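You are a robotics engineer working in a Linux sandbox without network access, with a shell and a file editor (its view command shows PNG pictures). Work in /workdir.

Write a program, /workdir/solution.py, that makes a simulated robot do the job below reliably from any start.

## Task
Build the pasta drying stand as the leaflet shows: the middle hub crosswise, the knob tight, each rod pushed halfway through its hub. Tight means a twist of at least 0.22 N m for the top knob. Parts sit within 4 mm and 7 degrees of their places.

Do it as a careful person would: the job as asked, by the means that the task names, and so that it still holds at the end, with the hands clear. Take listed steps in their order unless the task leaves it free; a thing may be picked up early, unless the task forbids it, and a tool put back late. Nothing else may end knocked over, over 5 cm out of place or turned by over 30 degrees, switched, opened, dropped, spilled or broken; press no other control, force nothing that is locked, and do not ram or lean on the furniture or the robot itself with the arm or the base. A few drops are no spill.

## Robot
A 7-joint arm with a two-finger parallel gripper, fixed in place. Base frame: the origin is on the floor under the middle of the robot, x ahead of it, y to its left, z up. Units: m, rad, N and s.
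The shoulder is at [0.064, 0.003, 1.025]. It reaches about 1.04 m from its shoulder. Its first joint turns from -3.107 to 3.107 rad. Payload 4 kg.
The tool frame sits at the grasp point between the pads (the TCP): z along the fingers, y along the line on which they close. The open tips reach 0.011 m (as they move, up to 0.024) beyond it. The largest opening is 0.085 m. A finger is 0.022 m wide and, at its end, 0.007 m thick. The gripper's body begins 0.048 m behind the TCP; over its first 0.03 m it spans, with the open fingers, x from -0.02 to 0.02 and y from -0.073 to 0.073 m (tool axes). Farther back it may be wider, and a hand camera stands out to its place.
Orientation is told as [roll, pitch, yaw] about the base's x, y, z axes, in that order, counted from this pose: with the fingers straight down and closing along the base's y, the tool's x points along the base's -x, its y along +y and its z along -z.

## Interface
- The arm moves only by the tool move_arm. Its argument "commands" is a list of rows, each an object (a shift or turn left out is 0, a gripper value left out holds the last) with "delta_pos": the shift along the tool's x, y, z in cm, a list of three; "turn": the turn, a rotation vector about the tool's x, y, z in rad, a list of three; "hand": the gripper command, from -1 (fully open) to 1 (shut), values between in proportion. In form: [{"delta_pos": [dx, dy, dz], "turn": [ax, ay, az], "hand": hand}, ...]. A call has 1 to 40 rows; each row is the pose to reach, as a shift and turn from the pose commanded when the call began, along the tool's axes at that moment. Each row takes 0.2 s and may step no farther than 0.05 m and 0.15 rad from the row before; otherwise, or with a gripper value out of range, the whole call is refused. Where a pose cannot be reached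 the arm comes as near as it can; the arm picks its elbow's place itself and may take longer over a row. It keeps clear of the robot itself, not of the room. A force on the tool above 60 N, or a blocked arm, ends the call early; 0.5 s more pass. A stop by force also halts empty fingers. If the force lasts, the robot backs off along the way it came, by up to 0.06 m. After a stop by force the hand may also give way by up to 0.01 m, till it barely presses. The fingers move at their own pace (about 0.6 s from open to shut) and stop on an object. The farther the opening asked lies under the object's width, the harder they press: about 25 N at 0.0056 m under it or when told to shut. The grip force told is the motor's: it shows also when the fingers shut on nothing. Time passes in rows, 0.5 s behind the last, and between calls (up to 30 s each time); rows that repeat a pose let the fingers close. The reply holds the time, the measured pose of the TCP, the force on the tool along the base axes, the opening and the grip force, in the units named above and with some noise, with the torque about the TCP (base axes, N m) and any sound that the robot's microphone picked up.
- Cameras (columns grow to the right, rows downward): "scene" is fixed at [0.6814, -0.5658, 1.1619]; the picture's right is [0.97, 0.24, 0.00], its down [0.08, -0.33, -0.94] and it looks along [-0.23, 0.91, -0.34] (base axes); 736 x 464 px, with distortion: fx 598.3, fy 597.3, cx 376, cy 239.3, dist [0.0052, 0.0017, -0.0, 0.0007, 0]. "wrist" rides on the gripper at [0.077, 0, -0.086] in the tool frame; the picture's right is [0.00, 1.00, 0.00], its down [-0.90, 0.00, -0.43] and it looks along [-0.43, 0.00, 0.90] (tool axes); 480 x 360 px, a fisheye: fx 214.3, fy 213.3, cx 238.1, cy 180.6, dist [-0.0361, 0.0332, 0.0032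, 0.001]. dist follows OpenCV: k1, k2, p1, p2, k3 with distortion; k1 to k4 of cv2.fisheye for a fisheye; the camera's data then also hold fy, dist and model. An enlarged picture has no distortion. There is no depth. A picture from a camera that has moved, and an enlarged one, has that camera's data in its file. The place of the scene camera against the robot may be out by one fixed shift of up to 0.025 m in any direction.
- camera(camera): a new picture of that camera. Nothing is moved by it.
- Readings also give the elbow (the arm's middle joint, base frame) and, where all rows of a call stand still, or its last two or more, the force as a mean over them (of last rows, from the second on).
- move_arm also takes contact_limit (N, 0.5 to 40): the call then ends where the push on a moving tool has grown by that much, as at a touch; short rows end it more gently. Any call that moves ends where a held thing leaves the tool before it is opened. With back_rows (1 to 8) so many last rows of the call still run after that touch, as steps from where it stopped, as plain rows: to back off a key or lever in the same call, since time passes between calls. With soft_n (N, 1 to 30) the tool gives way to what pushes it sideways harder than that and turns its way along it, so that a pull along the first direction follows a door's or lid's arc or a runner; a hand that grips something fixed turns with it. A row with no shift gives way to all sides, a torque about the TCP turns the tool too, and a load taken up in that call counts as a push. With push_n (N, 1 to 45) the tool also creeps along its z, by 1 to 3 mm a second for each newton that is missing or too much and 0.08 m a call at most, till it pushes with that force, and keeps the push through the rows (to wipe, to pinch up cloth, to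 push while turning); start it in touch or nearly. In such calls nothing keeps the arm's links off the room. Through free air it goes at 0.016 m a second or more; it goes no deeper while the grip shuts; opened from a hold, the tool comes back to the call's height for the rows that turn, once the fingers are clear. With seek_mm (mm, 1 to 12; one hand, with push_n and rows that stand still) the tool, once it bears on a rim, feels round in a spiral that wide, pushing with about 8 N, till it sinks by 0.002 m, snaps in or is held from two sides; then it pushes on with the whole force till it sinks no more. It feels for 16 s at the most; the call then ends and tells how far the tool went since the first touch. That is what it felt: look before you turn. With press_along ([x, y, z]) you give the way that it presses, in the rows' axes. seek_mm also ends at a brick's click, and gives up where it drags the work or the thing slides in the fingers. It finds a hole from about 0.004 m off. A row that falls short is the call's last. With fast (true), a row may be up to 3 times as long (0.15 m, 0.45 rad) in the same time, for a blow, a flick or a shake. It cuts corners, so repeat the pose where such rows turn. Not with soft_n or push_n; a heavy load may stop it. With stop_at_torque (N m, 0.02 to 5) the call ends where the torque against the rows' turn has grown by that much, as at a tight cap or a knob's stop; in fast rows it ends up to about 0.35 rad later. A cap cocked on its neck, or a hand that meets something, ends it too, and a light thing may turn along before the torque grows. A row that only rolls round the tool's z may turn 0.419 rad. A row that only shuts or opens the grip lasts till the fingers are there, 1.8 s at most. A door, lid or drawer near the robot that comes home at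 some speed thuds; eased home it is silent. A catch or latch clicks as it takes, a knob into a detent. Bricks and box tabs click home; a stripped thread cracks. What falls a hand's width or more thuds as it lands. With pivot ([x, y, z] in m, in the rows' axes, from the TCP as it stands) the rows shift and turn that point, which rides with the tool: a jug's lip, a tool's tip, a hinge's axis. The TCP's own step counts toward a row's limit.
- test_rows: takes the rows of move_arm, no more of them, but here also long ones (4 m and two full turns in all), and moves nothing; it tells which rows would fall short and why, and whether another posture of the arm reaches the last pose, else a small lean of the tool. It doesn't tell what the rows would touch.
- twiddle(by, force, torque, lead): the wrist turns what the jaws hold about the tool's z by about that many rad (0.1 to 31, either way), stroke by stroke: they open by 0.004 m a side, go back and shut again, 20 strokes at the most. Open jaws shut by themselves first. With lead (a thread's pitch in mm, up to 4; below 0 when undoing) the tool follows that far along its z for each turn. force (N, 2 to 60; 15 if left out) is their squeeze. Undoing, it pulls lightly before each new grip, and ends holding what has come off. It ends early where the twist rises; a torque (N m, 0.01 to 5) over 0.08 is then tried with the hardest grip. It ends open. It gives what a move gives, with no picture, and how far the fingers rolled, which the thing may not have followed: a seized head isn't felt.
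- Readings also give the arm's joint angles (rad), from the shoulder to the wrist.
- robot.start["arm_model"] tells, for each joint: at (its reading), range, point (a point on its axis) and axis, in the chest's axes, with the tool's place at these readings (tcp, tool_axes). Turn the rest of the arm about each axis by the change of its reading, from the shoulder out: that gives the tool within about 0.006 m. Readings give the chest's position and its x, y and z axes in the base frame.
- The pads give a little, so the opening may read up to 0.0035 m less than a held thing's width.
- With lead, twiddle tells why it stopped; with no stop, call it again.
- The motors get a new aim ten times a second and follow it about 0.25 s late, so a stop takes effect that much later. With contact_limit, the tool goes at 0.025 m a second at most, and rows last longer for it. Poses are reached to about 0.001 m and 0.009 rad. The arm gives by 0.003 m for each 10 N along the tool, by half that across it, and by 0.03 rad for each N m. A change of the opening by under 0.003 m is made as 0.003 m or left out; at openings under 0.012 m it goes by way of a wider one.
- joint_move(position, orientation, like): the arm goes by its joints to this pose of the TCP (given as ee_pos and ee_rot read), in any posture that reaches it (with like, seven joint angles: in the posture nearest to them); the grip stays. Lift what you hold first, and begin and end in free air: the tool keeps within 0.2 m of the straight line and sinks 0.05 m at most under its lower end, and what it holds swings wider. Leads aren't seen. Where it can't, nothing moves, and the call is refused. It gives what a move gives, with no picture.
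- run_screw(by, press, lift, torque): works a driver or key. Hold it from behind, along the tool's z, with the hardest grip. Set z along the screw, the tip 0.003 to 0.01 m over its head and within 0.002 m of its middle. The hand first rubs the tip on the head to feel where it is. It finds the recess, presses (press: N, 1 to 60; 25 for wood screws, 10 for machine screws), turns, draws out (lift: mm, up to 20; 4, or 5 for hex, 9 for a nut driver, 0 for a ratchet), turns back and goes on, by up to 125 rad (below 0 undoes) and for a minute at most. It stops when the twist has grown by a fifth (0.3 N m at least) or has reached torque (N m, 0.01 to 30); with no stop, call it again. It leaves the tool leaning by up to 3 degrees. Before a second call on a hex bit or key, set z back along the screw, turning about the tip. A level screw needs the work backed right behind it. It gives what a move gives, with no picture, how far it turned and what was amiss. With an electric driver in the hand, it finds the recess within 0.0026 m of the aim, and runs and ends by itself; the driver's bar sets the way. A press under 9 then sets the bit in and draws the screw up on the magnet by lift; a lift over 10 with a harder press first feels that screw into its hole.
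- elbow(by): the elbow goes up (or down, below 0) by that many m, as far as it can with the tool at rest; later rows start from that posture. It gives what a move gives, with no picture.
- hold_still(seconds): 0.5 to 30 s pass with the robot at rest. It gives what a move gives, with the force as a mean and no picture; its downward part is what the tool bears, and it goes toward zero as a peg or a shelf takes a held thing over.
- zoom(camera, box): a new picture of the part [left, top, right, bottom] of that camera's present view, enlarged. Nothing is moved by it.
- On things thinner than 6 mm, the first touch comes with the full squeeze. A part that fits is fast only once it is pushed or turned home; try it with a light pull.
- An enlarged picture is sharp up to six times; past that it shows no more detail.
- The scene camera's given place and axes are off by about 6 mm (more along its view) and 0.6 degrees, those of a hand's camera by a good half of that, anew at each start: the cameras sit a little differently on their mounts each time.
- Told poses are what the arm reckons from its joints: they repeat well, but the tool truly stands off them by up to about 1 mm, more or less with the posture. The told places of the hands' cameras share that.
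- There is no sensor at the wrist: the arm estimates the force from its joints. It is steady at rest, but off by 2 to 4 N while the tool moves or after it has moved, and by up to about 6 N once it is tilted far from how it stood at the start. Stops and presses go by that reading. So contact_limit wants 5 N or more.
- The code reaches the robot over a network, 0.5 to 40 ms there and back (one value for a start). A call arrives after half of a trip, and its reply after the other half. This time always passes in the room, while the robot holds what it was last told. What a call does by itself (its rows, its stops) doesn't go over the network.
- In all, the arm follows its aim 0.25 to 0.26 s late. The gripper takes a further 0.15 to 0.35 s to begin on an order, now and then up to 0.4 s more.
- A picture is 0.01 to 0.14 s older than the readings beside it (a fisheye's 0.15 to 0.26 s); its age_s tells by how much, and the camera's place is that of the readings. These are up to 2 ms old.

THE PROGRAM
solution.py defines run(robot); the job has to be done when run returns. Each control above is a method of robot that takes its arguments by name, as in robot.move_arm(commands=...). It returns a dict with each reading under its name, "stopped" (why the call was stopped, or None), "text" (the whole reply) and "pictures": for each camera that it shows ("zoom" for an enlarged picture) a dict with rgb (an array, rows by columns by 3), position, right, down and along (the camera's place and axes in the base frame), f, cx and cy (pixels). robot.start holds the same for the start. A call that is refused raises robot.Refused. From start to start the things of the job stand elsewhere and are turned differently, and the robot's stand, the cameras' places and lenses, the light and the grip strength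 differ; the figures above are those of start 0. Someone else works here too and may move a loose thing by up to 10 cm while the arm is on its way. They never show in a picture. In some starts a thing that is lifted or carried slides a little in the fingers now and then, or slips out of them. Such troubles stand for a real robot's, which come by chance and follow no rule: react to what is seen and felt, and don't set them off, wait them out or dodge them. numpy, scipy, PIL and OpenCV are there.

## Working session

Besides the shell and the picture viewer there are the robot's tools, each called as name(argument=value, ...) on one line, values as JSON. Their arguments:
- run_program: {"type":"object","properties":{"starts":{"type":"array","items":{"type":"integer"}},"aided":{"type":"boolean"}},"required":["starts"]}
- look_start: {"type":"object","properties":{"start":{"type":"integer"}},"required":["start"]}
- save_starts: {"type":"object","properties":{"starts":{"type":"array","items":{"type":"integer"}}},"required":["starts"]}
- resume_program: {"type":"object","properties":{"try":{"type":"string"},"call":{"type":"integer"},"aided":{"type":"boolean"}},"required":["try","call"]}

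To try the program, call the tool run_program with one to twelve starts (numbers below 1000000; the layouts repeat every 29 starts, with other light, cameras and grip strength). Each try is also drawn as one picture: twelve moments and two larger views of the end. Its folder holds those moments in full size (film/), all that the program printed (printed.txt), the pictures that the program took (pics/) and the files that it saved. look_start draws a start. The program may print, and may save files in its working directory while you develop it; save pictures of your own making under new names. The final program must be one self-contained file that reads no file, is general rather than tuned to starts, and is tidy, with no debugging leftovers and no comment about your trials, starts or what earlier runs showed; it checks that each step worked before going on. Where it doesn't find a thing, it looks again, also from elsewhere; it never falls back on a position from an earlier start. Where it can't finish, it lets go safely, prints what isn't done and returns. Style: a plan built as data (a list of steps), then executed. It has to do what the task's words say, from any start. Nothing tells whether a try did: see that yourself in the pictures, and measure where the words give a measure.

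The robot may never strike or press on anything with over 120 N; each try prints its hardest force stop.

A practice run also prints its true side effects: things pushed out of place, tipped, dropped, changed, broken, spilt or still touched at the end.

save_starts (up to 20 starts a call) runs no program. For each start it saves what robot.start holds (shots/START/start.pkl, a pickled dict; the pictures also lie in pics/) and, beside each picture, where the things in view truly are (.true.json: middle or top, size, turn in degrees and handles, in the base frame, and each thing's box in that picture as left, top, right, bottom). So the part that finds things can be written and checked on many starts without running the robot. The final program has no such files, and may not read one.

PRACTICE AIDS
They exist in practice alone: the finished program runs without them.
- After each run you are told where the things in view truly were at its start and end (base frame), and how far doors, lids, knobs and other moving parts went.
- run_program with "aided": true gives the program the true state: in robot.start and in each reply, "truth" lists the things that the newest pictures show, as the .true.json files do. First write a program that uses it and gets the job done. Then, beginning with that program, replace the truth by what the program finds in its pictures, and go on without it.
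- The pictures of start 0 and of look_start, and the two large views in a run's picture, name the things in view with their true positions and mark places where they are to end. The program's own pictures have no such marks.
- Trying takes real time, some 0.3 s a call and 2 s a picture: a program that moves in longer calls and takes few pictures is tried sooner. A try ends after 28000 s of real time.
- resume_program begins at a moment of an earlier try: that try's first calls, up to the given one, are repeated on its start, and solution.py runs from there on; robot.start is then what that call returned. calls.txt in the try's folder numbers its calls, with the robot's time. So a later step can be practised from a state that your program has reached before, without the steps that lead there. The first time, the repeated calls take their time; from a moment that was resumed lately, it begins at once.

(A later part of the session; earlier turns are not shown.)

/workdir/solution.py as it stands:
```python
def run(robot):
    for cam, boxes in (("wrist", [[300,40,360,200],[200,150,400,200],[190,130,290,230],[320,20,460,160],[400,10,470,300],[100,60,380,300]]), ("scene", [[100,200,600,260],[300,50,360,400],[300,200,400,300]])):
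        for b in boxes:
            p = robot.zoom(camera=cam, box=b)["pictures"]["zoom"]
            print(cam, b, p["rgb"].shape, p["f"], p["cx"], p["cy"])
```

```bash
cd /workdir && cat build.sh && wc -l src/* && ls
```

```text
#!/bin/bash
# ./build.sh [dev] [extra python]
cd /workdir; cat src/[a-z]_*.py > solution.py
if [ "$1" = dev ]; then
  echo "_TRACED = 'find_stand_again scan search calibrate look_again measure_end find_in_hole measure_hold measure_rod_hold calibrate_scene scan_strays measure_stand set_down is_seated turn_knob find_on_post start_rod stroke push_rod is_centred release fetch'.split()" >> solution.py
  cat dev/trace.py >> solution.py; echo "$2" >> solution.py
fi
python3 -m py_compile solution.py && wc -l solution.py
   17 src/a_head.py
   92 src/b_geom.py
  181 src/c_shapes.py
  120 src/d_arm.py
  194 src/e_vision.py
  178 src/f_find.py
  278 src/g_room.py
  276 src/h_scout.py
  198 src/i_hand.py
  392 src/j_job.py
 1926 total
__pycache__
build.sh
dev
exp
pics
runs
shots
solution.py
src
start0
tmp
```

```bash
cd /workdir && cat src/a_head* src/b_geom* src/c_shapes* src/d_arm*
```

```text
"""Builds the pasta drying stand as its leaflet shows.

PLAN lists the steps, and Job carries them out. Every thing is found in the hand camera's
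pictures by fitting its outline, and every step is checked before the next one begins.

A tool pose is [x, y, z, heading, roll, lean]: the hand's camera side faces the heading, and a
positive lean tips the fingers that way. Frames are 4 x 4 matrices. Units: m, rad, N.
"""
import contextlib
import itertools
from collections import namedtuple
from functools import partial

import cv2
import numpy as np
from scipy.spatial.transform import Rotation


# ---------------------------------------------------------------- geometry

X, Y, Z = np.eye(3)
QUARTER = np.pi / 2
FINGERS_DOWN = np.diag([1.0, -1.0, -1.0])
READING_ZERO = np.diag([-1.0, 1.0, -1.0])


def frame(position=(0, 0, 0), turn=(0, 0, 0)):
    """The frame at a position; turn is a rotation vector or a matrix."""
    result = np.eye(4)
    result[:3, :3] = turn if np.ndim(turn) == 2 else Rotation.from_rotvec(turn).as_matrix()
    result[:3, 3] = position
    return result


def inverse(place):
    return frame(-place[:3, :3].T @ place[:3, 3], place[:3, :3].T)


def placed(place, points):
    return np.asarray(points) @ place[:3, :3].T + place[:3, 3]


def nudged(place, change, axes):
    """A place, shifted along the axes and turned about them at its own origin."""
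    turn = Rotation.from_rotvec(axes @ change[3:]).as_matrix()
    return frame(place[:3, 3] + axes @ change[:3], turn @ place[:3, :3])


def turn_of(place):
    return Rotation.from_matrix(place[:3, :3]).as_rotvec()


def norm(vectors):
    return np.linalg.norm(vectors, axis=-1)


def unit(vectors):
    return vectors / np.maximum(norm(vectors), 1e-12)[..., None]


def wrap(angle, period=2 * np.pi):
    return (angle + period / 2) % period - period / 2


def toward(heading):
    return np.array([np.cos(heading), np.sin(heading), 0.0])


def heading_of(vector):
    return np.arctan2(vector[1], vector[0])


def rod_frame(position, ahead):
    """The frame whose z points ahead and whose y is level."""
    return frame(position, heading_of(ahead) * Z) @ frame(turn=np.arccos(unit(ahead)[2]) * Y)


def tool_frame(poses):
    """The frame of one tool pose, or the frames of many."""
    poses = np.asarray(poses, float)
    frames = np.tile(np.eye(4), poses.shape[:-1] + (1, 1))
    turns = Rotation.from_euler("ZXY", poses[..., 3:] * [1, 1, -1])
    frames[..., :3, :3] = turns.as_matrix() @ FINGERS_DOWN
    frames[..., :3, 3] = poses[..., :3]
    return frames


def tool_pose(place):
    angles = Rotation.from_matrix(place[:3, :3] @ FINGERS_DOWN).as_euler("ZXY")
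    return np.r_[place[:3, 3], angles * [1, 1, -1]]


def shifted(pose, shift):
    return pose + np.r_[shift, 0, 0, 0]


def backed(pose, distance):
    """The pose, drawn back along its fingers."""
    return shifted(pose, -distance * tool_frame(pose)[:3, 2])


def along_path(poses, step, turn=0.12):
    """Poses along straight legs, no farther apart than step (m) and turn (rad)."""
    result = [poses[0]]
    for begin, end in zip(poses, poses[1:]):
        count = max(norm(end[:3] - begin[:3]) / step, np.abs(end[3:] - begin[3:]).sum() / turn)
        result.extend(np.linspace(begin, end, int(count) + 2)[1:])
    return np.array(result)


# ---------------------------------------------------------------- shapes

def circle(radius, z=0.0, count=48):
    angles = np.linspace(0, 2 * np.pi, count, endpoint=False)
    radius = radius / np.cos(np.pi / count) ** 0.5
    return np.c_[radius * np.cos(angles), radius * np.sin(angles), np.full(count, z)]


def square(side, z):
    return np.array([[1, 1, 0], [-1, 1, 0], [-1, -1, 0], [1, -1, 0]]) * side / 2 + z * Z


def both_faces(loop, normal):
    """A mark on one face, and its mirror image on the opposite face."""
    return [(loop, normal), (loop * (1 - 2 * np.abs(normal)), -normal)]


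def creases(size):
    """The edges of a block, each as a mark on two faces."""
    half, marks = np.array(size) / 2 - 0.0002, []
    for one, other in itertools.combinations([X, Y, Z, -X, -Y, -Z], 2):
        if one @ other == 0:
            ends = one + other + np.outer([-0.9, 0.9], np.cross(one, other))
            marks.append((ends * half, np.array([one, other])))
    return marks


class Solid:
    """The convex hull of points, grown by a fillet. Marks are loops drawn on its faces."""

    def __init__(self, points, fillet=0.0, marks=(), colour=None, is_round=False):
        self.points, self.fillet, self.marks = np.array(points, float), fillet, marks
        self.colour, self.is_round = colour, is_round
        low, high = self.points.min(0), self.points.max(0)
        self.middle, self.half = (low + high) / 2, (high - low) / 2

    def distance(self, points):
        """The signed distance from its bounding box, or cylinder if it is round."""
        offset = np.abs(points - self.middle)
        if self.is_round:
            beyond = np.stack([norm(offset[..., :2]), offset[..., 2]], -1) - self.half[1:]
        else:
            beyond = offset - self.half
        return norm(np.maximum(beyond, 0)) + np.minimum(beyond.max(-1), 0) - self.fillet

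    def rim(self, eye):
        """The loop of points that bounds it as seen from the eye."""
        rays = self.points - eye
        axis = unit(unit(rays).mean(0))
        right = unit(np.cross(axis, np.eye(3)[np.argmin(np.abs(axis))]))
        flat = rays @ np.c_[right, np.cross(axis, right)] / np.maximum(rays @ axis, 1e-3)[:, None]
        return self.points[cv2.convexHull(flat.astype(np.float32), returnPoints=False)[:, 0]]

    def hides(self, points, eye, margin):
        rim = self.rim(eye)
        outward = unit(np.cross(np.roll(rim, -1, 0) - rim, rim - eye))
        sight = unit(points - eye)
        inside = (sight @ outward.T).max(1) * norm(self.middle - eye) < self.fillet + margin
        gaps = self.distance(points)
        return inside & (self.distance(points - 1e-4 * sight) < gaps) | (gaps < -0.001)


def block(size, middle=(0, 0, 0), fillet=0.0, **looks):
    corners = np.array(list(itertools.product((-1, 1), repeat=3)))
    return Solid(corners * (np.array(size) / 2 - fillet) + middle, fillet, **looks)


def turned(profile, **looks):
    """A solid about the z axis, from pairs of height and radius."""
    return Solid(np.vstack([circle(radius, z) for z, radius in profile]), is_round=True, **looks)


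class Thing:
    """One of the SHAPES at a place."""

    def __init__(self, kind, place):
        self.kind, self.place, self.solids = kind, place, SHAPES[kind]

    @property
    def position(self):
        return self.place[:3, 3]

    @property
    def axis(self):
        return self.place[:3, 2]

    @property
    def corners(self):
        return placed(self.place, np.vstack([solid.points for solid in self.solids]))

    def points_along(self, distances):
        return self.position + np.outer(distances, self.axis)

    def slides(self, step, count):
        """Copies, moved along its axis by up to count steps either way."""
        return [self.moved(number * step * self.axis) for number in range(-count, count + 1)]

    def moved(self, shift=(0, 0, 0), turn=(0, 0, 0)):
        """A copy, shifted and turned about its own origin."""
        return Thing(self.kind, nudged(self.place, np.r_[shift, turn], np.eye(3)))

    def spins(self):
        """Copies at all headings within a quarter turn."""
        return [self.moved(turn=yaw * Z) for yaw in np.arange(6) * QUARTER / 6]

    def distance(self, points):
        local = placed(inverse(self.place), points)
        return np.min([solid.distance(local) for solid in self.solids], axis=0)

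    def hides(self, points, eye, margin=0.001):
        local = inverse(self.place)
        return np.any([solid.hides(placed(local, points), placed(local, eye), margin)
                       for solid in self.solids], axis=0)


SIZE = {"collar": np.array([0.026, 0.026, 0.036]), "hub": np.array([0.066, 0.040, 0.028]),
        "knob": np.array([0.038, 0.038, 0.034]), "rod": np.array([0.010, 0.010, 0.280])}
ALONG_ROD = np.linspace(-0.14, 0.14, 29)
ROD_ENDS = ALONG_ROD[[0, -1]]
BOARD = np.array([0.78, 0.31, 0.012])
BORE = 0.015
RACK_HEIGHT = 0.019
DISC_TOP, SOCKET_TOP, POST_TOP, STUD_TOP = 0.022, 0.070, 0.261, 0.276
HOLE_OFFSET = 0.020
MAST = np.array([-0.102, 0.144, 0.15])  # the robot's own pole, from its shoulder
ROD_HOLES = [mark for x in (-HOLE_OFFSET, HOLE_OFFSET) for mark in both_faces(
    circle(0.0057)[:, [0, 2, 1]] + [x, SIZE["hub"][1] / 2, 0], Y)]
SHAPES = {
    "foot": [turned([(0.002, 0.080), (0.019, 0.080), (0.0212, 0.079), (DISC_TOP, 0.077)],
                    colour="pale"),
             turned([(DISC_TOP, 0.0298), (0.029, 0.0278), (0.044, 0.016)]),
             turned([(0.044, 0.016), (SOCKET_TOP, 0.016)]),
             block((0.014, 0.014, POST_TOP - SOCKET_TOP), (0, 0, (POST_TOP + SOCKET_TOP) / 2),
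                   0.0007, marks=[(square(0.0138, POST_TOP), Z)]),
             turned([(POST_TOP, 0.0039), (STUD_TOP - 0.001, 0.0039), (STUD_TOP, 0.0032)])],
    "board": [block(BOARD, (0, 0, -BOARD[2] / 2), colour="dark")],
    "table": [block((3, 3, 0.1), (0, 0, -0.05 - BOARD[2]))],
    "rails": [block((0.022, 0.05, 0.016), (0.009, 0, z)) for z in (-0.085, 0.085)],
    "robot": [turned([(-0.3, 0.075), (0.06, 0.075)]), block((0.05, 0.05, 0.9), MAST, 0.025)],
    "leaflet": [block((0.42, 0.002, 0.297), (0, 0, 0.1485), colour="pale")],
    "collar": [block(SIZE["collar"], fillet=0.0007, colour="pale",
                     marks=both_faces(square(BORE, SIZE["collar"][2] / 2), Z) + creases(SIZE["collar"]))],
    "hub": [block(SIZE["hub"], fillet=0.0007, colour="red",
                  marks=both_faces(square(BORE, SIZE["hub"][2] / 2), Z) + ROD_HOLES + creases(SIZE["hub"]))],
    "knob": [turned([(-0.010, 0.012), (-0.005, 0.0188), (0.009, 0.0188), (0.012, 0.0168),
                     (0.015, 0.011), (0.017, 0.005)], colour="red"),
             turned([(-0.017, 0.012), (-0.010, 0.012)], colour="red")],
    "rod": [turned([(-0.14, 0.003), (-0.136, 0.005), (0.136, 0.005), (0.14, 0.003)])],
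}


def hand_balls(width):
    """Balls that fill the hand at an opening: middles in the tool frame, and radii."""
    tip = 0.024 - 0.057 * (1 - np.sqrt(1 - (width / 0.114 - 0.09) ** 2))
    face = width / 2
    finger = [(x, face + 0.0035, tip - back, 0.0036)
              for x in (-0.008, 0, 0.008) for back in (0.003, 0.009, 0.015)]
    knuckle, joint = np.array([face + 0.0235, tip - 0.051]), np.array([0.058, -0.063 - 0.28 * width])
    for x in (-0.005, 0.005):
        finger += [(x, face + 0.0065, tip - back, 0.0066) for back in (0.024, 0.034)]
        finger += [(2 * x, face + 0.012, tip - 0.044, 0.009)]
        finger += [(x, *at, 0.009) for at in np.linspace(knuckle, joint, 4)]
    palm = [(x, y, z, 0.013) for x in (-0.009, 0.009) for y in (0, 0.018, 0.036)
            for z in (-0.061, -0.08)]
    box = [(-0.047, 0.008, z, 0.013) for z in (-0.085, -0.103)]
    cameras = [(0.081, 0.004, -0.096, 0.021), (0.055, 0.004, -0.115, 0.018)]
    cameras += [(0.072, y, -0.148, 0.018) for y in (0.01, 0.032)]
    half = np.array(finger + palm + box + cameras)
    wrist = [(0, 0, z, 0.041 if z > -0.14 else 0.05) for z in np.linspace(-0.115, -0.31, 7)]
    balls = np.r_[half, half * [1, -1, 1, 1], wrist]
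    return balls[:, :3], balls[:, 3]


def part_balls(kind):
    """Balls that fill a part: middles in its own frame, and radii."""
    radius = min(SIZE[kind].min() / 2, 0.007)
    spans = [np.linspace(-half, half, int(np.ceil(half / radius)) + 1) for half in SIZE[kind] / 2 - radius]
    middles = np.array(list(itertools.product(*spans)))
    return middles, np.full(len(middles), radius)


# ---------------------------------------------------------------- the arm

class Arm:
    """Moves the tool along poses and keeps the newest readings."""

    def __init__(self, robot):
        self.robot = robot
        start, model = robot.start, robot.start["arm_model"]
        points = np.array(model["point"]) + start["chest position"]
        self.shoulder = np.r_[points[0, :2], points[1, 2]]
        self.upper, self.fore = norm(points[3] - points[1]), norm(points[5] - points[3])
        self.hand = norm(np.add(model["tcp"], start["chest position"]) - points[5])
        self.barred = []                    # poses that the arm has failed to reach
        self.read(start)

    def read(self, reply):
        turn = Rotation.from_euler("xyz", reply["ee_rot"]).as_matrix() @ READING_ZERO
        self.place = frame(reply["ee_pos"], turn)
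        self.width = reply["grip_width"]
        self.joints = np.array(reply["joint angles"])
        self.drift = abs(self.joints[2])
        self.pose = tool_pose(self.place)
        wound = self.azimuth(self.pose) + self.joints[6]
        self.pose[3] = wound + wrap(self.pose[3] - wound)
        self.stopped, self.at_rest = reply["stopped"], False
        return reply

    def azimuth(self, position):
        return heading_of(position[:2] - self.shoulder[:2])

    def unwound(self, pose):
        """The same pose, its heading within half a turn of the way that the arm points."""
        azimuth = self.azimuth(pose)
        return np.r_[pose[:3], azimuth + wrap(pose[3] - azimuth), pose[4:]]

    def posture(self, frames):
        """Joint angles, elbows and wrists for tool frames, with the elbow on top."""
        wrist = frames[:, :3, 3] - self.hand * frames[:, :3, 2]
        span = wrist - self.shoulder
        azimuth = np.arctan2(span[:, 1], span[:, 0])
        cosine = (norm(span) ** 2 - self.upper ** 2 - self.fore ** 2) / (2 * self.upper * self.fore)
        bend = np.arccos(np.clip(cosine, -1, 1))
        rise = np.arctan2(norm(span[:, :2]), span[:, 2]) - np.arctan2(
            self.fore * np.sin(bend), self.upper + self.fore * np.cos(bend))
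        forearm = Rotation.from_euler("ZY", np.c_[azimuth, rise + bend]).as_matrix()
        rest = forearm.transpose(0, 2, 1) @ frames[:, :3, :3]
        joints = np.c_[azimuth, rise, 0 * rise, bend, -np.arctan2(rest[:, 1, 2], rest[:, 0, 2]),
                       np.arccos(np.clip(rest[:, 2, 2], -1, 1)),
                       wrap(np.pi - np.arctan2(rest[:, 2, 1], -rest[:, 2, 0]))]
        elbow = self.shoulder + self.upper * Rotation.from_euler("ZY", joints[:, :2]).apply(Z)
        return joints, elbow, wrist

    def ease(self, poses):
        """How far (rad) the joints stay inside their comfortable ranges; below 0 is outside."""
        poses = np.atleast_2d(poses)
        joints, _, wrist = self.posture(tool_frame(poses))
        from_barred = [norm((poses - pose) * np.repeat([30, 3], 3)) - 1 for pose in self.barred]
        return np.min([joints[:, 3] - 0.2, 2.45 - joints[:, 3], 2 * (joints[:, 5] - 0.18),
                       1.97 - joints[:, 5], 2.5 - np.abs(joints[:, 6]),
                       4 * (norm((wrist - self.shoulder)[:, :2]) - 0.1),
                       heading_of(MAST) - 0.45 - joints[:, 0], *from_barred], axis=0)

    def rows(self, frames, **options):
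        """Passes through tool frames; tells whether the arm got through without a stop."""
        for first in range(0, len(frames), 40):
            origin = inverse(self.place if first == 0 else frames[first - 1])
            steps = [origin @ place for place in frames[first:first + 40]]
            commands = [{"delta_pos": (100 * step[:3, 3]).tolist(), "turn": turn_of(step).tolist()}
                        for step in steps]
            self.read(self.robot.move_arm(commands=commands, **options))
            if self.stopped:
                return False
        return True

    def follow(self, poses, step=0.04, **options):
        """Goes along straight legs from here, slowing down at the end."""
        path = along_path([self.pose, *poses], step)
        path = np.r_[path[1:-1], [0.4 * path[-2] + 0.6 * path[-1], path[-1]]]
        return self.rows(tool_frame(path), **options)

    def shift(self, vector, step=0.04, **options):
        return self.follow([shifted(self.pose, vector)], step, **options)

    def aim(self, point, target):
        """Shifts the tool till a point that rides with it lies on a target."""
        for gain in (1, 0.7, 0.7, 0.5):
            miss = target - placed(self.place, point)
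            if norm(miss) > 0.0004:
                self.shift(gain * miss)

    def effort(self, pose):
        """A measure of how far away a pose is."""
        return 2 * norm(pose[:3] - self.pose[:3]) + 0.15 * np.abs(pose[3:] - self.pose[3:]).sum()

    def pose_of(self, place):
        return self.unwound(tool_pose(place))

    def open_to(self, width):
        """Sets the opening; 0 shuts the fingers with their full force."""
        hand = float(np.clip(1 - 2 * width / 0.085, -1, 1))
        self.read(self.robot.move_arm(commands=[{"hand": hand}]))

    def rest(self):
        if not self.at_rest:
            self.read(self.robot.hold_still(seconds=0.5))
            self.at_rest = True

    def swing(self, pose):
        """Goes by the joints to a pose, with the elbow on top; tells whether there is a way."""
        place = tool_frame(pose)
        angles = Rotation.from_matrix(place[:3, :3] @ READING_ZERO).as_euler("xyz")
        like = self.posture(place[None])[0][0]
        try:
            self.read(self.robot.joint_move(position=pose[:3].tolist(),
                                            orientation=angles.tolist(), like=like.tolist()))
        except self.robot.Refused:
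            return False
        return True
```

```bash
cd /workdir && cat src/e_vision* src/f_find*
```

```text
# ---------------------------------------------------------------- fitting shapes to pictures

STILL = np.zeros(6)


class Lens:
    """Maps points in a camera's own frame to pixels, and pixels back to rays."""

    def __init__(self, picture):
        self.size = np.array(picture["rgb"].shape[1::-1])
        self.focal = np.array([picture["f"], picture.get("fy", picture["f"])])
        self.centre = np.array([picture["cx"], picture["cy"]])
        self.angles = np.linspace(0, 1.45, 2000)
        self.radii = np.tan(self.angles)
        if picture.get("model") == "fisheye":
            self.radii = self.angles * np.polyval([*picture["dist"][::-1], 1], self.angles ** 2)

    def pixels(self, points):
        angle = np.arctan2(norm(points[..., :2]), points[..., 2])
        radius = np.interp(angle, self.angles, self.radii)
        return unit(points[..., :2]) * radius[..., None] * self.focal + self.centre

    def rays(self, pixels):
        flat = (pixels - self.centre) / self.focal
        angle = np.interp(norm(flat), self.radii, self.angles)[..., None]
        return np.concatenate([unit(flat) * np.sin(angle), np.cos(angle)], -1)


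def sample(image, pixels):
    """The image's values at a two-dimensional array of pixels."""
    return cv2.remap(image, pixels.astype(np.float32), None, cv2.INTER_LINEAR,
                     borderMode=cv2.BORDER_REPLICATE)


def blur(image, sigma):
    return cv2.GaussianBlur(image, (0, 0), sigma)


class View:
    """A picture, with the tool's place and opening and the camera's place against the tool."""

    def __init__(self, picture, tool, mount, width):
        self.lens, self.tool, self.mount, self.width = Lens(picture), tool, mount, width
        self.rgb = blur(picture["rgb"].astype(np.float32), 0.7)
        red, green, blue = np.log(blur(self.rgb, 0.7) + 8).transpose(2, 0, 1)
        self.tints = {"red": red - green - 0.6 * np.abs(green - blue),
                      "pale": 1.3 * green + 0.5 * blue - 1.5 * red,
                      "wood": green + 0.8 * (red - blue), "light": green, "dark": -green}

    @property
    def place(self):
        return self.tool @ self.mount

    @property
    def eye(self):
        return self.place[:3, 3]

    def pixels(self, points):
        return self.lens.pixels(placed(inverse(self.place), points))

    def on_level(self, pixels, height):
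        """The points at a height that these pixels show."""
        rays = self.lens.rays(pixels) @ self.place[:3, :3].T
        return self.eye + rays * (height - self.eye[2]) / np.minimum(rays[..., 2:], -0.05)

    def shows(self, points, others=()):
        """Which points lie in the picture, and behind neither the hand nor other things."""
        pixels = self.pixels(points)
        seen = ((pixels > 2) & (pixels < self.lens.size - 3)).all(-1)
        seen &= (placed(inverse(self.place), points)[:, 2] > 0.35 * norm(points - self.eye))
        middles, radii = hand_balls(self.width)
        ahead = norm(middles - self.mount[:3, 3]) > 0.045
        middles, radii = placed(self.tool, middles[ahead]) - self.eye, radii[ahead]
        depth = np.clip(unit(points - self.eye) @ middles.T, 0, norm(points - self.eye)[:, None])
        reached = unit(points - self.eye) @ middles.T
        miss = norm(middles) ** 2 - 2 * depth * reached + depth ** 2
        seen &= (miss > (radii + 0.001) ** 2).all(1)
        for other in others:
            seen &= ~other.hides(points, self.eye)
        return seen


def trace(loop, eye, spacing):
    """Evenly spaced points on a loop as the eye sees it, and its normals there."""
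    ends = np.roll(loop, -1, 0)
    lengths = norm(np.cross(ends - loop, unit(loop + ends - 2 * eye))) / norm((loop + ends) / 2 - eye)
    marks = np.r_[0, np.cumsum(lengths)]
    at = np.arange(spacing / 2, marks[-1 if len(loop) > 2 else 1], spacing)
    leg = np.searchsorted(marks, at) - 1
    share = ((at - marks[leg]) / lengths[leg])[:, None]
    points = loop[leg] + share * (ends - loop)[leg]
    return points, unit(np.cross((ends - loop)[leg], points - eye))


class Outline:
    """Points on the edges of a thing that a view should show. Marks count less than rims."""

    def __init__(self, thing, view, others=(), spacing=5):
        eye = placed(inverse(thing.place), view.eye)
        points, normals, colours, worths = [], [], [], []
        for solid in thing.solids:
            loops = [(solid.rim(eye), solid.fillet, solid.colour, 1.0)]
            loops += [(loop, 0, None, 0.5) for loop, faces in solid.marks
                      if np.min(faces @ unit(eye - loop[0])) > 0.25]
            for loop, fillet, colour, worth in loops:
                at, normal = trace(loop, eye, spacing / view.lens.focal[0])
                free = np.ones(len(at), bool)
                for other in thing.solids:
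                    if other is not solid:
                        free &= ~other.hides(at, eye, 0.0005)
                points.append((at + fillet * normal)[free])
                normals.append(normal[free])
                colours += [colour] * free.sum()
                worths += [worth] * free.sum()
        points, normals = np.vstack(points), np.vstack(normals)
        seen = view.shows(placed(thing.place, points), [each for each in others if each is not thing])
        self.thing, self.view = thing, view
        self.points, self.worths = points[seen], np.array(worths)[seen]
        self.colours = np.array(colours, object)[seen]
        self.scale = view.lens.focal[0] / np.median(norm(self.points - eye)) if seen.any() else 0
        self.pixels = view.pixels(placed(thing.place, self.points))
        beside = view.pixels(placed(thing.place, self.points + 1e-4 * normals[seen]))
        self.normals = unit(beside - self.pixels)

    def match(self, reach):
        """Finds the likeliest edge across each point, within reach (pixels)."""
        steps = np.arange(-int(2 * reach) - 3, int(2 * reach) + 4)
        across = self.pixels[:, None] + steps[:, None] * self.normals[:, None]
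        aside = (self.normals @ [[0, 1.5], [-1.5, 0]])[:, None]
        strips = [sample(self.view.rgb, across + side * aside) for side in (-1, 0, 1)]
        colours = np.mean(strips, axis=0)
        strength = np.maximum(norm(np.gradient(colours, axis=1)) - norm(strips[2] - strips[0]) / 3, 0)
        appeal = np.sqrt(strength) * np.exp(-0.5 * (steps / reach) ** 2)
        for colour in set(self.colours) - {None}:
            mine = self.colours == colour
            tint = sample(self.view.tints[colour], across[mine])
            drop = np.roll(tint, 2, 1) - np.roll(tint, -2, 1)
            appeal[mine] *= np.clip(drop / 0.2, 0.25, 1)
        peaks = (strength >= np.roll(strength, 1, 1)) & (strength > np.roll(strength, -1, 1))
        best = 2 + np.argmax((appeal * peaks)[:, 2:-2], axis=1)
        before, top, after = (strength[np.arange(len(best)), best + step] for step in (-1, 0, 1))
        shift = np.clip(0.5 * (before - after) / np.minimum(before - 2 * top + after, -1e-6), -1, 1)
        self.offsets = steps[best] + shift
        self.weights = self.worths * np.clip((top - 1.5) / 4, 0, 1)
        return self

    def misses(self):
        """How far (pixels) the points lie from their edges, with the thing where it is now."""
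        points = placed(inverse(self.view.place) @ self.thing.place, self.points)
        return np.sum((self.view.lens.pixels(points) - self.pixels) * self.normals, 1) - self.offsets


def fit(thing, views, spread, others=(), axes=np.eye(3), reach=0.004, mount_spread=STILL,
        landmarks=()):
    """Moves a thing till its outline lies on the edges in a view or more; tells how much does.

    spread tells how far it may shift along the axes and turn about them. With mount_spread,
    the camera's place is adjusted too, by the thing and by the landmarks.
    """
    spread = np.r_[spread, mount_spread]
    free = np.flatnonzero(spread)
    first, change = thing.place, np.zeros(12)
    mounts = {view: view.mount for view in np.atleast_1d(views)}

    def misses(change):
        thing.place = nudged(first, change[:6], axes)
        for view, mount in mounts.items():
            view.mount = nudged(mount, change[6:], np.eye(3))
        return np.concatenate([outline.misses() for outline in outlines])

    for narrowing in (1, 0.7, 0.5, 0.3, 0.15, 0.08, 0, 0):
        outlines = [Outline(each, view, others) for each in (thing, *landmarks) for view in mounts]
        outlines = [outline for outline in outlines if len(outline.points) > 10]
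        if not outlines:
            return 0.0
        windows = []
        for outline in outlines:
            least = max(2, 0.0005 * outline.scale)
            window = np.clip(narrowing * reach * outline.scale, least, 40)
            windows.append(np.full(len(outline.match(window).points), window))
        trust = np.concatenate([outline.weights for outline in outlines])
        miss = misses(change)
        slopes = np.transpose([(misses(change + 1e-3 * spread * np.eye(12)[i]) - miss) / 1e-3
                               for i in free])
        step, tolerance = np.zeros(len(free)), np.concatenate(windows) / 2
        for _ in range(6):
            weights = trust / (1 + ((miss + slopes @ step) / tolerance) ** 2) ** 2 / (10 * tolerance ** 2)
            step = np.linalg.solve(slopes.T * weights @ slopes + np.eye(len(free)),
                                   -slopes.T * weights @ miss - change[free] / spread[free])
        change[free] += step * spread[free]
        miss = misses(change)
    agreement = trust * np.exp(-0.5 * (miss / (1.5 * tolerance)) ** 2)
    return float(agreement.sum() / max(sum(outline.worths.sum() for outline in outlines), 40))

# ---------------------------------------------------------------- searching pictures

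def edge_field(image, sigma):
    """The image's slope, scaled so that every clear edge has nearly unit length."""
    slope = np.stack(np.gradient(blur(image, sigma))[::-1], -1)
    return slope / (norm(slope) + 0.06 / sigma)[..., None]


def grid(span, step, axes=(X, Y)):
    """Shifts on a square grid along two axes."""
    steps = np.arange(-round(span / step), round(span / step) + 1) * step
    return np.array(list(itertools.product(steps, steps))) @ axes


def likeliest(guesses, view, shifts, others=(), count=3):
    """The few guesses that match the view best, each moved by its best shift."""
    step = norm(shifts[1] - shifts[0]) * view.lens.focal[0] / norm(guesses[0].position - view.eye)
    sigma = max(1.0, 0.6 * step)
    fields, ranked = {}, []
    for guess in guesses:
        colour = guess.solids[0].colour
        outline = Outline(guess, view, others, spacing=max(5, 2 * sigma))
        mine = outline.colours == colour
        if mine.sum() < 12:
            continue
        if colour not in fields:
            fields[colour] = edge_field(view.tints[colour], sigma)
        pixels = view.pixels(placed(guess.place, outline.points[mine]) + shifts[:, None])
        inward = -np.sum(sample(fields[colour], pixels) * outline.normals[mine], axis=-1)
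        inward *= ((pixels > 0) & (pixels < view.lens.size)).all(-1)
        scores = np.mean(np.maximum(inward, 0) ** 3, axis=1)
        ranked.append((scores.max(), guess.moved(shifts[scores.argmax()])))
    return [thing for _, thing in sorted(ranked, key=lambda pair: -pair[0])[:count]]


def best_fit(guesses, views, spread, others=(), **options):
    """Fits every guess; gives the best one and its score."""
    scores = [fit(guess, views, spread, others, **options) for guess in guesses]
    return (guesses[int(np.argmax(scores))], max(scores)) if guesses else (None, 0.0)


class Map:
    """What a view shows of one level, as seen from straight above."""

    def __init__(self, view, height, cell, others=()):
        steps = np.arange(-1.2, 1.2, cell / (view.eye[2] - height)) * (view.eye[2] - height)
        x, y = np.meshgrid(steps + view.eye[0], steps + view.eye[1])
        self.points = np.dstack([x, y, np.full_like(x, height)])
        beyond = view.eye + 1.5 * (self.points[1::3, 1::3] - view.eye)
        seen = view.shows(beyond.reshape(-1, 3), others).reshape(beyond.shape[:2])
        seen = cv2.resize(seen.astype(np.float32), x.shape, interpolation=cv2.INTER_NEAREST)
        self.seen = cv2.erode(seen, np.ones((5, 5), np.uint8))
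        pixels = view.pixels(self.points)
        self.tints = {name: sample(tint, pixels) for name, tint in view.tints.items()}


def peaks(scores, apart, least):
    """The indices of the local maxima above least, the highest first."""
    highest = cv2.dilate(scores, np.ones((2 * apart + 1,) * 2, np.uint8))
    found = np.argwhere((scores >= highest) & (scores > least))
    return [tuple(at) for at in sorted(found, key=lambda at: -scores[tuple(at)])]


def spot_feet(view):
    """Guesses at the foot: pale discs, whose size tells how far below they are."""
    depth, cell = 0.5, 0.003
    above = Map(view, view.eye[2] - depth, cell)
    field = edge_field(above.tints["pale"], 1.2) * above.seen[..., None]
    radii, scores = np.arange(16, 45), []
    for radius in radii:
        offsets = np.dstack(np.meshgrid(*[np.arange(-radius - 1, radius + 2)] * 2))
        ring = np.maximum(1 - np.abs(norm(offsets) - radius), 0)
        kernel = -unit(offsets) * (ring / ring.sum())[..., None]
        scores.append(sum(cv2.filter2D(field[..., i], -1, kernel[..., i]) for i in (0, 1)))
    guesses = []
    for at in peaks(np.max(scores, axis=0), 10, 0.4)[:3]:
        scale = SHAPES["foot"][0].half[0] / (cell * radii[np.argmax(scores, axis=0)[at]])
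        guesses.append(Thing("foot", frame(view.eye + scale * (above.points[at] - view.eye) - DISC_TOP * Z)))
    return guesses


def spot_leaflet(view, foot):
    """The leaflet that stands near the foot and faces the camera, and its score."""
    guesses = [Thing("leaflet", frame(foot.position + 0.25 * toward(heading) - 0.0065 * Z,
                                      (heading - QUARTER) * Z) @ frame(turn=-0.523 * X))
               for heading in np.arange(0, 2 * np.pi, 0.1)]
    guesses = [guess for guess in guesses if guess.place[:3, 1] @ (view.eye - guess.position) < 0]
    return best_fit(likeliest(guesses, view, grid(0.24, 0.012), [foot]), view,
                    [0.03, 0.03, 0.002, 0, 0, 0.1], [foot], reach=0.02)


def spot_board(view, foot, others):
    """The board that the foot stands on, and its score."""
    guesses = [Thing("board", frame(foot.position + along * toward(heading), heading * Z))
               for heading in np.arange(0, np.pi, 0.05) for along in (-0.2, 0, 0.2)]
    choose = partial(best_fit, views=view, spread=[0.03, 0.03, 0, 0, 0, 0.1], others=others)
    board, score = choose(likeliest(guesses, view, grid(0.12, 0.012), others), reach=0.02)
    if board:
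        return choose([board.moved(0.008 * step * board.place[:3, 0]) for step in range(-3, 4)])
    return board, score


def spot_blobs(view, colour, height, others):
    """Places where something of a part's size stands out by its colour, the clearest first."""
    above = Map(view, height, 0.003, others)
    tint = above.tints[colour] + (0.6 * above.tints["light"] if colour == "pale" else 0)
    level = blur(tint * above.seen, 2.5) / (blur(above.seen, 2.5) + 1e-3)
    ring = [np.roll(np.where(above.seen, level, np.nan), at, (0, 1))
            for at in np.round(circle(13, count=12)[:, :2]).astype(int)]
    ring = np.sort(ring, axis=0)
    rank = (0.7 * np.isfinite(ring).sum(0)).astype(int)
    scores = np.nan_to_num(level - np.take_along_axis(ring, rank[None], 0)[0]) * above.seen
    return [above.points[at] for at in peaks(blur(scores.astype(np.float32), 1.5), 5, 0.1)]


def resting(kind, position, height):
    """Every way in which a part can rest at a position on a top of that height."""
    ways = {"collar": [(0 * X, QUARTER), (QUARTER * X, np.pi)],
            "hub": [(0 * X, np.pi), (QUARTER * X, np.pi), (QUARTER * Y, np.pi)],
            "knob": [(0 * X, 0.1), (np.pi * X, 0.1), (QUARTER * X, 2 * np.pi)]}[kind]
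    for tip, period in ways:
        lift = np.abs(frame(turn=tip)[2, :3]) @ SIZE[kind] / 2
        for heading in np.arange(0, period, np.pi / 16):
            yield Thing(kind, frame([*position[:2], height + lift], heading * Z) @ frame(turn=tip))


def identify(view, kinds, position, heights, others):
    """The part that rests near a position on one of these heights, and its score."""
    guesses = []
    for height in heights:
        seen_at = view.on_level(view.pixels(position), height + 0.022)
        guesses += likeliest([guess for kind in kinds for guess in resting(kind, seen_at, height)],
                             view, grid(0.03, 0.003), others)
    part, score = best_fit(guesses, view, [0.005, 0.005, 0.002, 0, 0, 0.15], others)
    if 0.3 < score < 0.8:
        leaning = [guess.moved(0.005 * Z, 0.3 * toward(heading))
                   for guess in guesses for heading in np.arange(4) * QUARTER]
        other, better = best_fit(leaning, view, [0.01, 0.01, 0.01, 0.3, 0.3, 0.3], others, reach=0.006)
        if better > max(0.8, score + 0.1):
            part, score = other, better
    return part, score if part and view.shows(part.corners, others).mean() > 0.55 else 0.0


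def spot_rods(view, height, others):
    """Guesses at rods: light stripes of a rod's size, the clearest first."""
    cell = 0.002
    above = Map(view, height, cell, others)
    size, length = above.seen.shape, round(SIZE["rod"][2] / cell)
    along = np.r_[np.full(10, -1.0), np.ones(length + 1), np.full(10, -1.0)][None] / length
    angles, scores = np.arange(0, 180, 1.5), []
    for angle in angles:
        turn = cv2.getRotationMatrix2D((size[0] / 2, size[1] / 2), angle, 1)
        light = cv2.blur(cv2.warpAffine(above.tints["wood"], turn, size), (3, 3))
        ridge = light - np.maximum(np.roll(light, 4, 0), np.roll(light, -4, 0))
        ridge = ridge / (np.abs(ridge) + 0.1) * cv2.warpAffine(above.seen, turn, size)
        stripe = cv2.filter2D(np.maximum(ridge, 0), -1, along, borderType=cv2.BORDER_CONSTANT)
        scores.append(cv2.warpAffine(stripe, turn, size, flags=cv2.WARP_INVERSE_MAP | cv2.INTER_LINEAR))
    guesses, best = [], np.argmax(scores, axis=0)
    for at in peaks(np.max(scores, axis=0), 4, 0.15):
        rod = Thing("rod", rod_frame(above.points[at], toward(np.radians(angles[best[at]]))))
        if all(other.distance(rod.points_along([-0.07, 0, 0.07])).mean() > 0.008
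               for other in guesses):
            guesses.append(rod)
    return guesses[:12]


def cross_sights(eye, stripe, other_eye, other):
    """The rod that looks like one stripe from one eye and like another from the other, or None."""
    ray, other_ray = stripe.position - eye, unit(other.position - other_eye)
    normal = unit(np.cross(other.axis, other_ray))
    axis = np.cross(unit(np.cross(stripe.axis, ray)), normal)
    if norm(axis) < 0.25 or abs(unit(ray) @ normal) < 0.2:
        return None
    middle = eye + ray * ((other_eye - eye) @ normal) / (ray @ normal)
    is_same = norm(np.cross(middle - other_eye, other_ray)) < 0.08
    return Thing("rod", rod_frame(middle, axis)) if is_same else None
```

```bash
cd /workdir && cat src/g_room* 
```

```text
# ---------------------------------------------------------------- camera and room

HOVER = 0.055
COUNT = {"collar": 3, "hub": 3, "knob": 1, "rod": 6}
Grasp = namedtuple("Grasp", "cost part pose hold width opening")
Way = namedtuple("Way", "cost place poses")


class Trouble(Exception):
    """Something did not work out; the step can be tried again."""


class Unclear(Trouble):
    def __str__(self):
        return "the held part is not to be made out"


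class NoWay(Trouble):
    def __str__(self):
        return "there is no clear way"


class StandMoved(Trouble):
    def __str__(self):
        return "the stand is not where it was"


class Camera:
    """Takes pictures with the hand camera, once the arm is at rest."""

    name = "wrist"

    def __init__(self, robot, arm):
        picture = robot.start["pictures"][self.name]
        axes = Rotation.from_matrix(np.c_[picture["right"], picture["down"], picture["along"]])
        self.robot, self.arm, self.first, self.lens = robot, arm, picture, Lens(picture)
        self.mount = inverse(arm.place) @ frame(picture["position"], axes.as_matrix())

    def wide(self):
        self.arm.rest()
        picture = self.robot.camera(camera=self.name)["pictures"][self.name]
        return View(picture, self.arm.place, self.mount, self.arm.width)

    def close_up(self, points, margin):
        """An enlarged view of these points and a margin (m) around them."""
        self.arm.rest()
        local = placed(inverse(self.arm.place @ self.mount), np.atleast_2d(points))
        pixels, spare = self.lens.pixels(local), margin * self.lens.focal / norm(local)[:, None]
        low = np.clip((pixels - spare).min(0), 0, self.lens.size)
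        high = np.clip((pixels + spare).max(0), 0, self.lens.size)
        half = np.maximum((high - low) / 2, self.lens.size.min() / 10).astype(int)
        middle = np.clip((low + high) / 2, half, self.lens.size - half).astype(int)
        box = np.r_[middle - half, middle + half].tolist()
        picture = self.robot.zoom(camera=self.name, box=box)["pictures"]["zoom"]
        return View(picture, self.arm.place, self.mount, self.arm.width)

    def shows(self, points, others=()):
        """Which of the points a picture from here would show."""
        return View(self.first, self.arm.place, self.mount, self.arm.width).shows(points, others)

    def rod_in_view(self, rod, others=()):
        """The points along a rod that a picture from here would show, or else its middle."""
        points = rod.points_along(ALONG_ROD)
        seen = self.shows(points, others)
        return points[seen] if seen.any() else rod.position[None]

    def pose_for(self, target, distance, heading, lean, above=0.0):
        """The tool pose that shows a target at a distance, an angle above the picture's middle."""
        pose = np.array([0, 0, 0, heading, 0, lean])
        place = tool_frame(pose) @ self.mount
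        sight = np.cos(above) * place[:3, 2] - np.sin(above) * place[:3, 1]
        return self.arm.unwound(shifted(pose, target - distance * sight - place[:3, 3]))


class SceneCamera(Camera):
    """The fixed camera, which sees from the side what the hand camera sees only from above."""

    name, is_calibrated = "scene", False

    @property
    def mount(self):
        return inverse(self.arm.place) @ self.place

    @mount.setter
    def mount(self, mount):
        self.place = self.arm.place @ mount


class Room:
    """Where everything is, and how the hand gets about between it."""

    def __init__(self, arm):
        self.arm = arm
        self.foot = self.board = self.leaflet = None
        self.tops = []                      # the board and the table
        self.fixtures = [Thing("robot", frame(arm.shoulder))]
        self.loose, self.stack, self.rods = [], [], {}
        self.rack = []                      # where the rods lay at first
        self.held = self.hold = None        # the part in the hand, and its place in the tool frame

    @property
    def load(self):
        return self.held and (self.held.kind, self.hold)

    def in_sight(self, *but):
        """Everything that may hide something else."""
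        if self.held:
            self.held.place = self.arm.place @ self.hold
        things = [self.foot, self.leaflet, self.held, *self.loose, *self.stack, *self.rods.values()]
        return [thing for thing in things if thing and thing not in but]

    def obstacles(self, *but):
        return self.in_sight(self.held, *but) + self.fixtures

    def missing(self, kind):
        """How many parts of a kind are nowhere known."""
        return COUNT[kind] - sum(thing.kind == kind for thing in self.in_sight())

    def forget(self, part):
        self.loose = [thing for thing in self.loose if thing is not part]
        self.rods = {hole: rod for hole, rod in self.rods.items() if rod is not part}

    def is_over_board(self, thing):
        """Whether it is over the board, and well off the strips of table along its sides."""
        offset = np.abs(placed(inverse(self.board.place), thing.position)[:2])
        return (offset < BOARD[:2] / 2 - [0, 0.05]).all()

    def is_astray(self, part):
        """Whether it is a rod that lies in none of the rack's slots."""
        points = part.points_along([-0.07, 0.07])
        return part.kind == "rod" and all(Thing("rod", slot).distance(points).max() > 0
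                                          for slot in self.rack)

    def is_covered(self, part):
        """Whether a rod is in the way of lifting the part."""
        middles, radii = part_balls(part.kind)
        above = placed(part.place, middles)[:, None] + np.outer(np.arange(1, 6) * 0.008, Z)
        return any(thing.distance(above).min() < radii[0] - 0.002
                   for thing in self.in_sight(part) if thing.kind == "rod")

    def may_lie(self, rod, doubt):
        """Whether a rod has room at its place, give or take a doubt (m), and both halves a rest."""
        points = rod.points_along(ALONG_ROD[1:-1])
        gaps = np.min([thing.distance(points) for thing in self.in_sight() + self.tops], axis=0)
        gaps -= SIZE["rod"][0] / 2
        return (self.board.distance(points).min() < 0.25 and gaps.min() > -doubt
                and all(half.min() < doubt + 0.015 for half in np.array_split(gaps, 2)))

    def settle(self, rod):
        """Lays a rod that is nearly flat on a top onto it."""
        for height in np.add(self.rest_heights(rod.position), SIZE["rod"][0] / 2):
            if np.abs(rod.points_along(ROD_ENDS)[:, 2] - height).max() < 0.004:
                rod.place = rod_frame([*rod.position[:2], height], rod.axis * (X + Y))

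    def rest_heights(self, spot):
        """The heights of the tops that a part near a spot may rest on."""
        level, heights = self.foot.position[2], []
        if self.board.distance(spot * [1, 1, 0] + level * Z) < 0.03:
            heights.append(level)
        if (np.abs(placed(inverse(self.board.place), spot)[:2]) > BOARD[:2] / 2 - 0.04).any():
            heights.append(level - BOARD[2])
        if norm((spot - self.foot.position)[:2]) < 0.1:
            heights.append(level + DISC_TOP)
        if any(Thing("rod", slot).distance(spot) < 0.02 for slot in self.rack):
            heights.append(level + RACK_HEIGHT + SIZE["rod"][0] / 2)
        return heights

    def move_stand(self, place):
        """Notes that the foot, with all that it carries, is at a new place."""
        change = place @ inverse(self.foot.place)
        for thing in [self.foot, *self.stack, *self.rods.values()]:
            thing.place = change @ thing.place

    def clearance(self, poses, width, things, load=None):
        """The gap between things and the arm at each pose; load is a kind and its hold."""
        frames = tool_frame(np.atleast_2d(poses))
        middles, radii = hand_balls(width)
        if load:
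            load_middles, load_radii = part_balls(load[0])
            middles, radii = np.r_[middles, placed(load[1], load_middles)], np.r_[radii, load_radii]
        points = middles @ frames[:, :3, :3].transpose(0, 2, 1) + frames[:, None, :3, 3]
        _, elbow, wrist = self.arm.posture(frames)
        points = np.concatenate([points, np.linspace(wrist, elbow, 6, axis=1)], axis=1)
        radii = np.r_[radii, np.full(6, 0.055)]
        gaps = [(thing.distance(points) - radii).min(1) for thing in things]
        return np.min(gaps, axis=0) if gaps else np.full(len(frames), np.inf)

    def gap(self):
        """The room that there is now around the arm and what it holds."""
        return self.clearance(self.arm.pose, self.arm.width, self.obstacles() + self.tops, self.load)[0]

    def detours(self, start, goal):
        """Lists of poses to pass on the way, the shortest first."""
        top = self.foot.position[2] + STUD_TOP
        ways = [[]]
        for height in np.arange(min(start[2], goal[2]) + 0.02, top + 0.15, 0.035):
            first, last = (np.r_[pose[:2], max(pose[2], height), pose[3:]] for pose in (start, goal))
            ways += [[first], [last], [first, last]]
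            for heading, radius in itertools.product(np.arange(10) * np.pi / 5, (0.16, 0.24)):
                for share in (0, 0.5, 1):
                    turn = start[3:] + share * (goal[3:] - start[3:])
                    aside = np.r_[self.foot.position[:2] + radius * toward(heading)[:2], height, turn]
                    ways += [[aside], [first, aside, last]]
        return sorted(ways, key=lambda way: norm(np.diff([start, *way, goal], axis=0)[:, :3]).sum())

    def route(self, goal):
        """Poses that lead the hand, and what it holds, clear of everything to a goal."""
        start, things, load = self.arm.pose, self.obstacles() + self.tops, self.load
        ends = self.clearance([start, goal], self.arm.width, things, load)
        least_ease = min(0, *self.arm.ease([start, goal]))
        for (margin, strain), way in itertools.product(((0.02, 0.02), (0.006, 0.02), (0.006, 0.5)),
                                                       self.detours(start, goal)):
            for step, turn in ((0.08, 0.5), (0.012, 0.06)):
                path = along_path([start, *way, goal], step, turn)
                gone = norm(path[:, None, :3] - np.array([start, goal])[:, :3])
                needed = np.minimum(margin, (ends - 0.003 + 0.1 * gone).min(1))
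                if (self.arm.ease(path) < least_ease - strain).any() or (
                        self.clearance(path, self.arm.width, things, load) < needed).any():
                    break
            else:
                return [*way, goal]
        raise NoWay

    def grasps(self, part, leans, depths, offsets=(0,), rolls=(0,)):
        """The free ways to take a part; the first lean, depth and offset are the best.

        The part's middle, or a point of a rod an offset from it along the hand's heading, comes
        to lie a depth beyond the TCP. In its hold, a rod points ahead, and a block points up.
        Rods near the foot cost less, as the rods in the stand will soon hang over them.
        """
        if part.kind in ("knob", "rod") and abs(part.axis[2]) > 0.9:
            sides = [(toward(heading), SIZE[part.kind][0]) for heading in np.arange(6) * np.pi / 6]
        elif part.kind in ("knob", "rod"):
            sides = [(unit(np.cross(part.axis, Z)), SIZE[part.kind][0])]
        else:
            sides = [side for side in zip(part.place[:3, :3].T, SIZE[part.kind]) if abs(side[0][2]) < 0.6]
        others = self.obstacles(part)
        later = 30 * norm(part.position - self.foot.position) * (part.kind == "rod")
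        for (across, width), sign in itertools.product(sides, (1, -1)):
            heading, slope = heading_of(sign * across) + QUARTER, -np.arcsin(sign * across[2])
            flip = part.axis @ {"rod": toward(heading), "knob": part.axis}.get(part.kind, Z) < 0
            place = part.place @ frame(turn=flip * np.pi * X)
            ahead = place[:3, 2] * (part.kind == "rod")
            for lean, offset, depth, roll in itertools.product(leans, offsets, depths, rolls):
                turn = np.array([0, 0, 0, heading, slope + roll, lean + np.arcsin(ahead[2])])
                pose = self.arm.unwound(backed(shifted(turn, part.position + offset * ahead), depth))
                floor = self.clearance(pose, width, self.tops)[0]
                if floor < (0.003 if depth < depths[-1] else 0.0008):
                    continue
                approach = along_path([backed(pose, HOVER), pose], 0.012)
                ease = self.arm.ease(approach).min()
                for spare in (0.018, 0.009) if ease > 0 else ():
                    opening = min(width + spare, 0.085)
                    room = self.clearance(approach, opening, others).min()
                    if room > 0.002:
                        cost = (2 * abs(lean - leans[0]) + 3 * abs(roll) + 40 * abs(depth - depths[0]) + 15 * width
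                                + 10 * abs(offset - offsets[0]) - 60 * min(room, spare / 2)
                                + 2 * max(0.2 - ease, 0) + self.arm.effort(pose) + later)
                        hold = inverse(tool_frame(pose)) @ place
                        yield Grasp(cost, part, pose, hold, width, opening)
                        break

    def strain(self, poses, grasp):
        """A cost for the joints and the hand coming near their bounds; infinite beyond them."""
        ease = self.arm.ease(poses).min()
        things = self.obstacles(grasp.part) + self.tops
        room = ease > 0 and self.clearance(poses, grasp.opening, things).min()
        return 2 * max(0.2 - ease, 0) + 30 * max(0.012 - room, 0) if room > 0.002 else np.inf

    def free_spots(self, but):
        """Points on the board with room around them, at several distances from the robot."""
        spots = grid(BOARD[0] / 2, 0.02)
        spots = placed(self.board.place, spots[(np.abs(spots[:, :2]) < BOARD[:2] / 2 - 0.04).all(1)])
        room = np.min([thing.distance(spots + 0.015 * Z) for thing in self.obstacles(but)], axis=0)
        far = norm((spots - self.arm.shoulder)[:, :2])
        return [spots[np.argmin(np.abs(far - wanted) - 2 * np.minimum(room, 0.09))]
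                for wanted in (0.48, 0.57, 0.66)]
```

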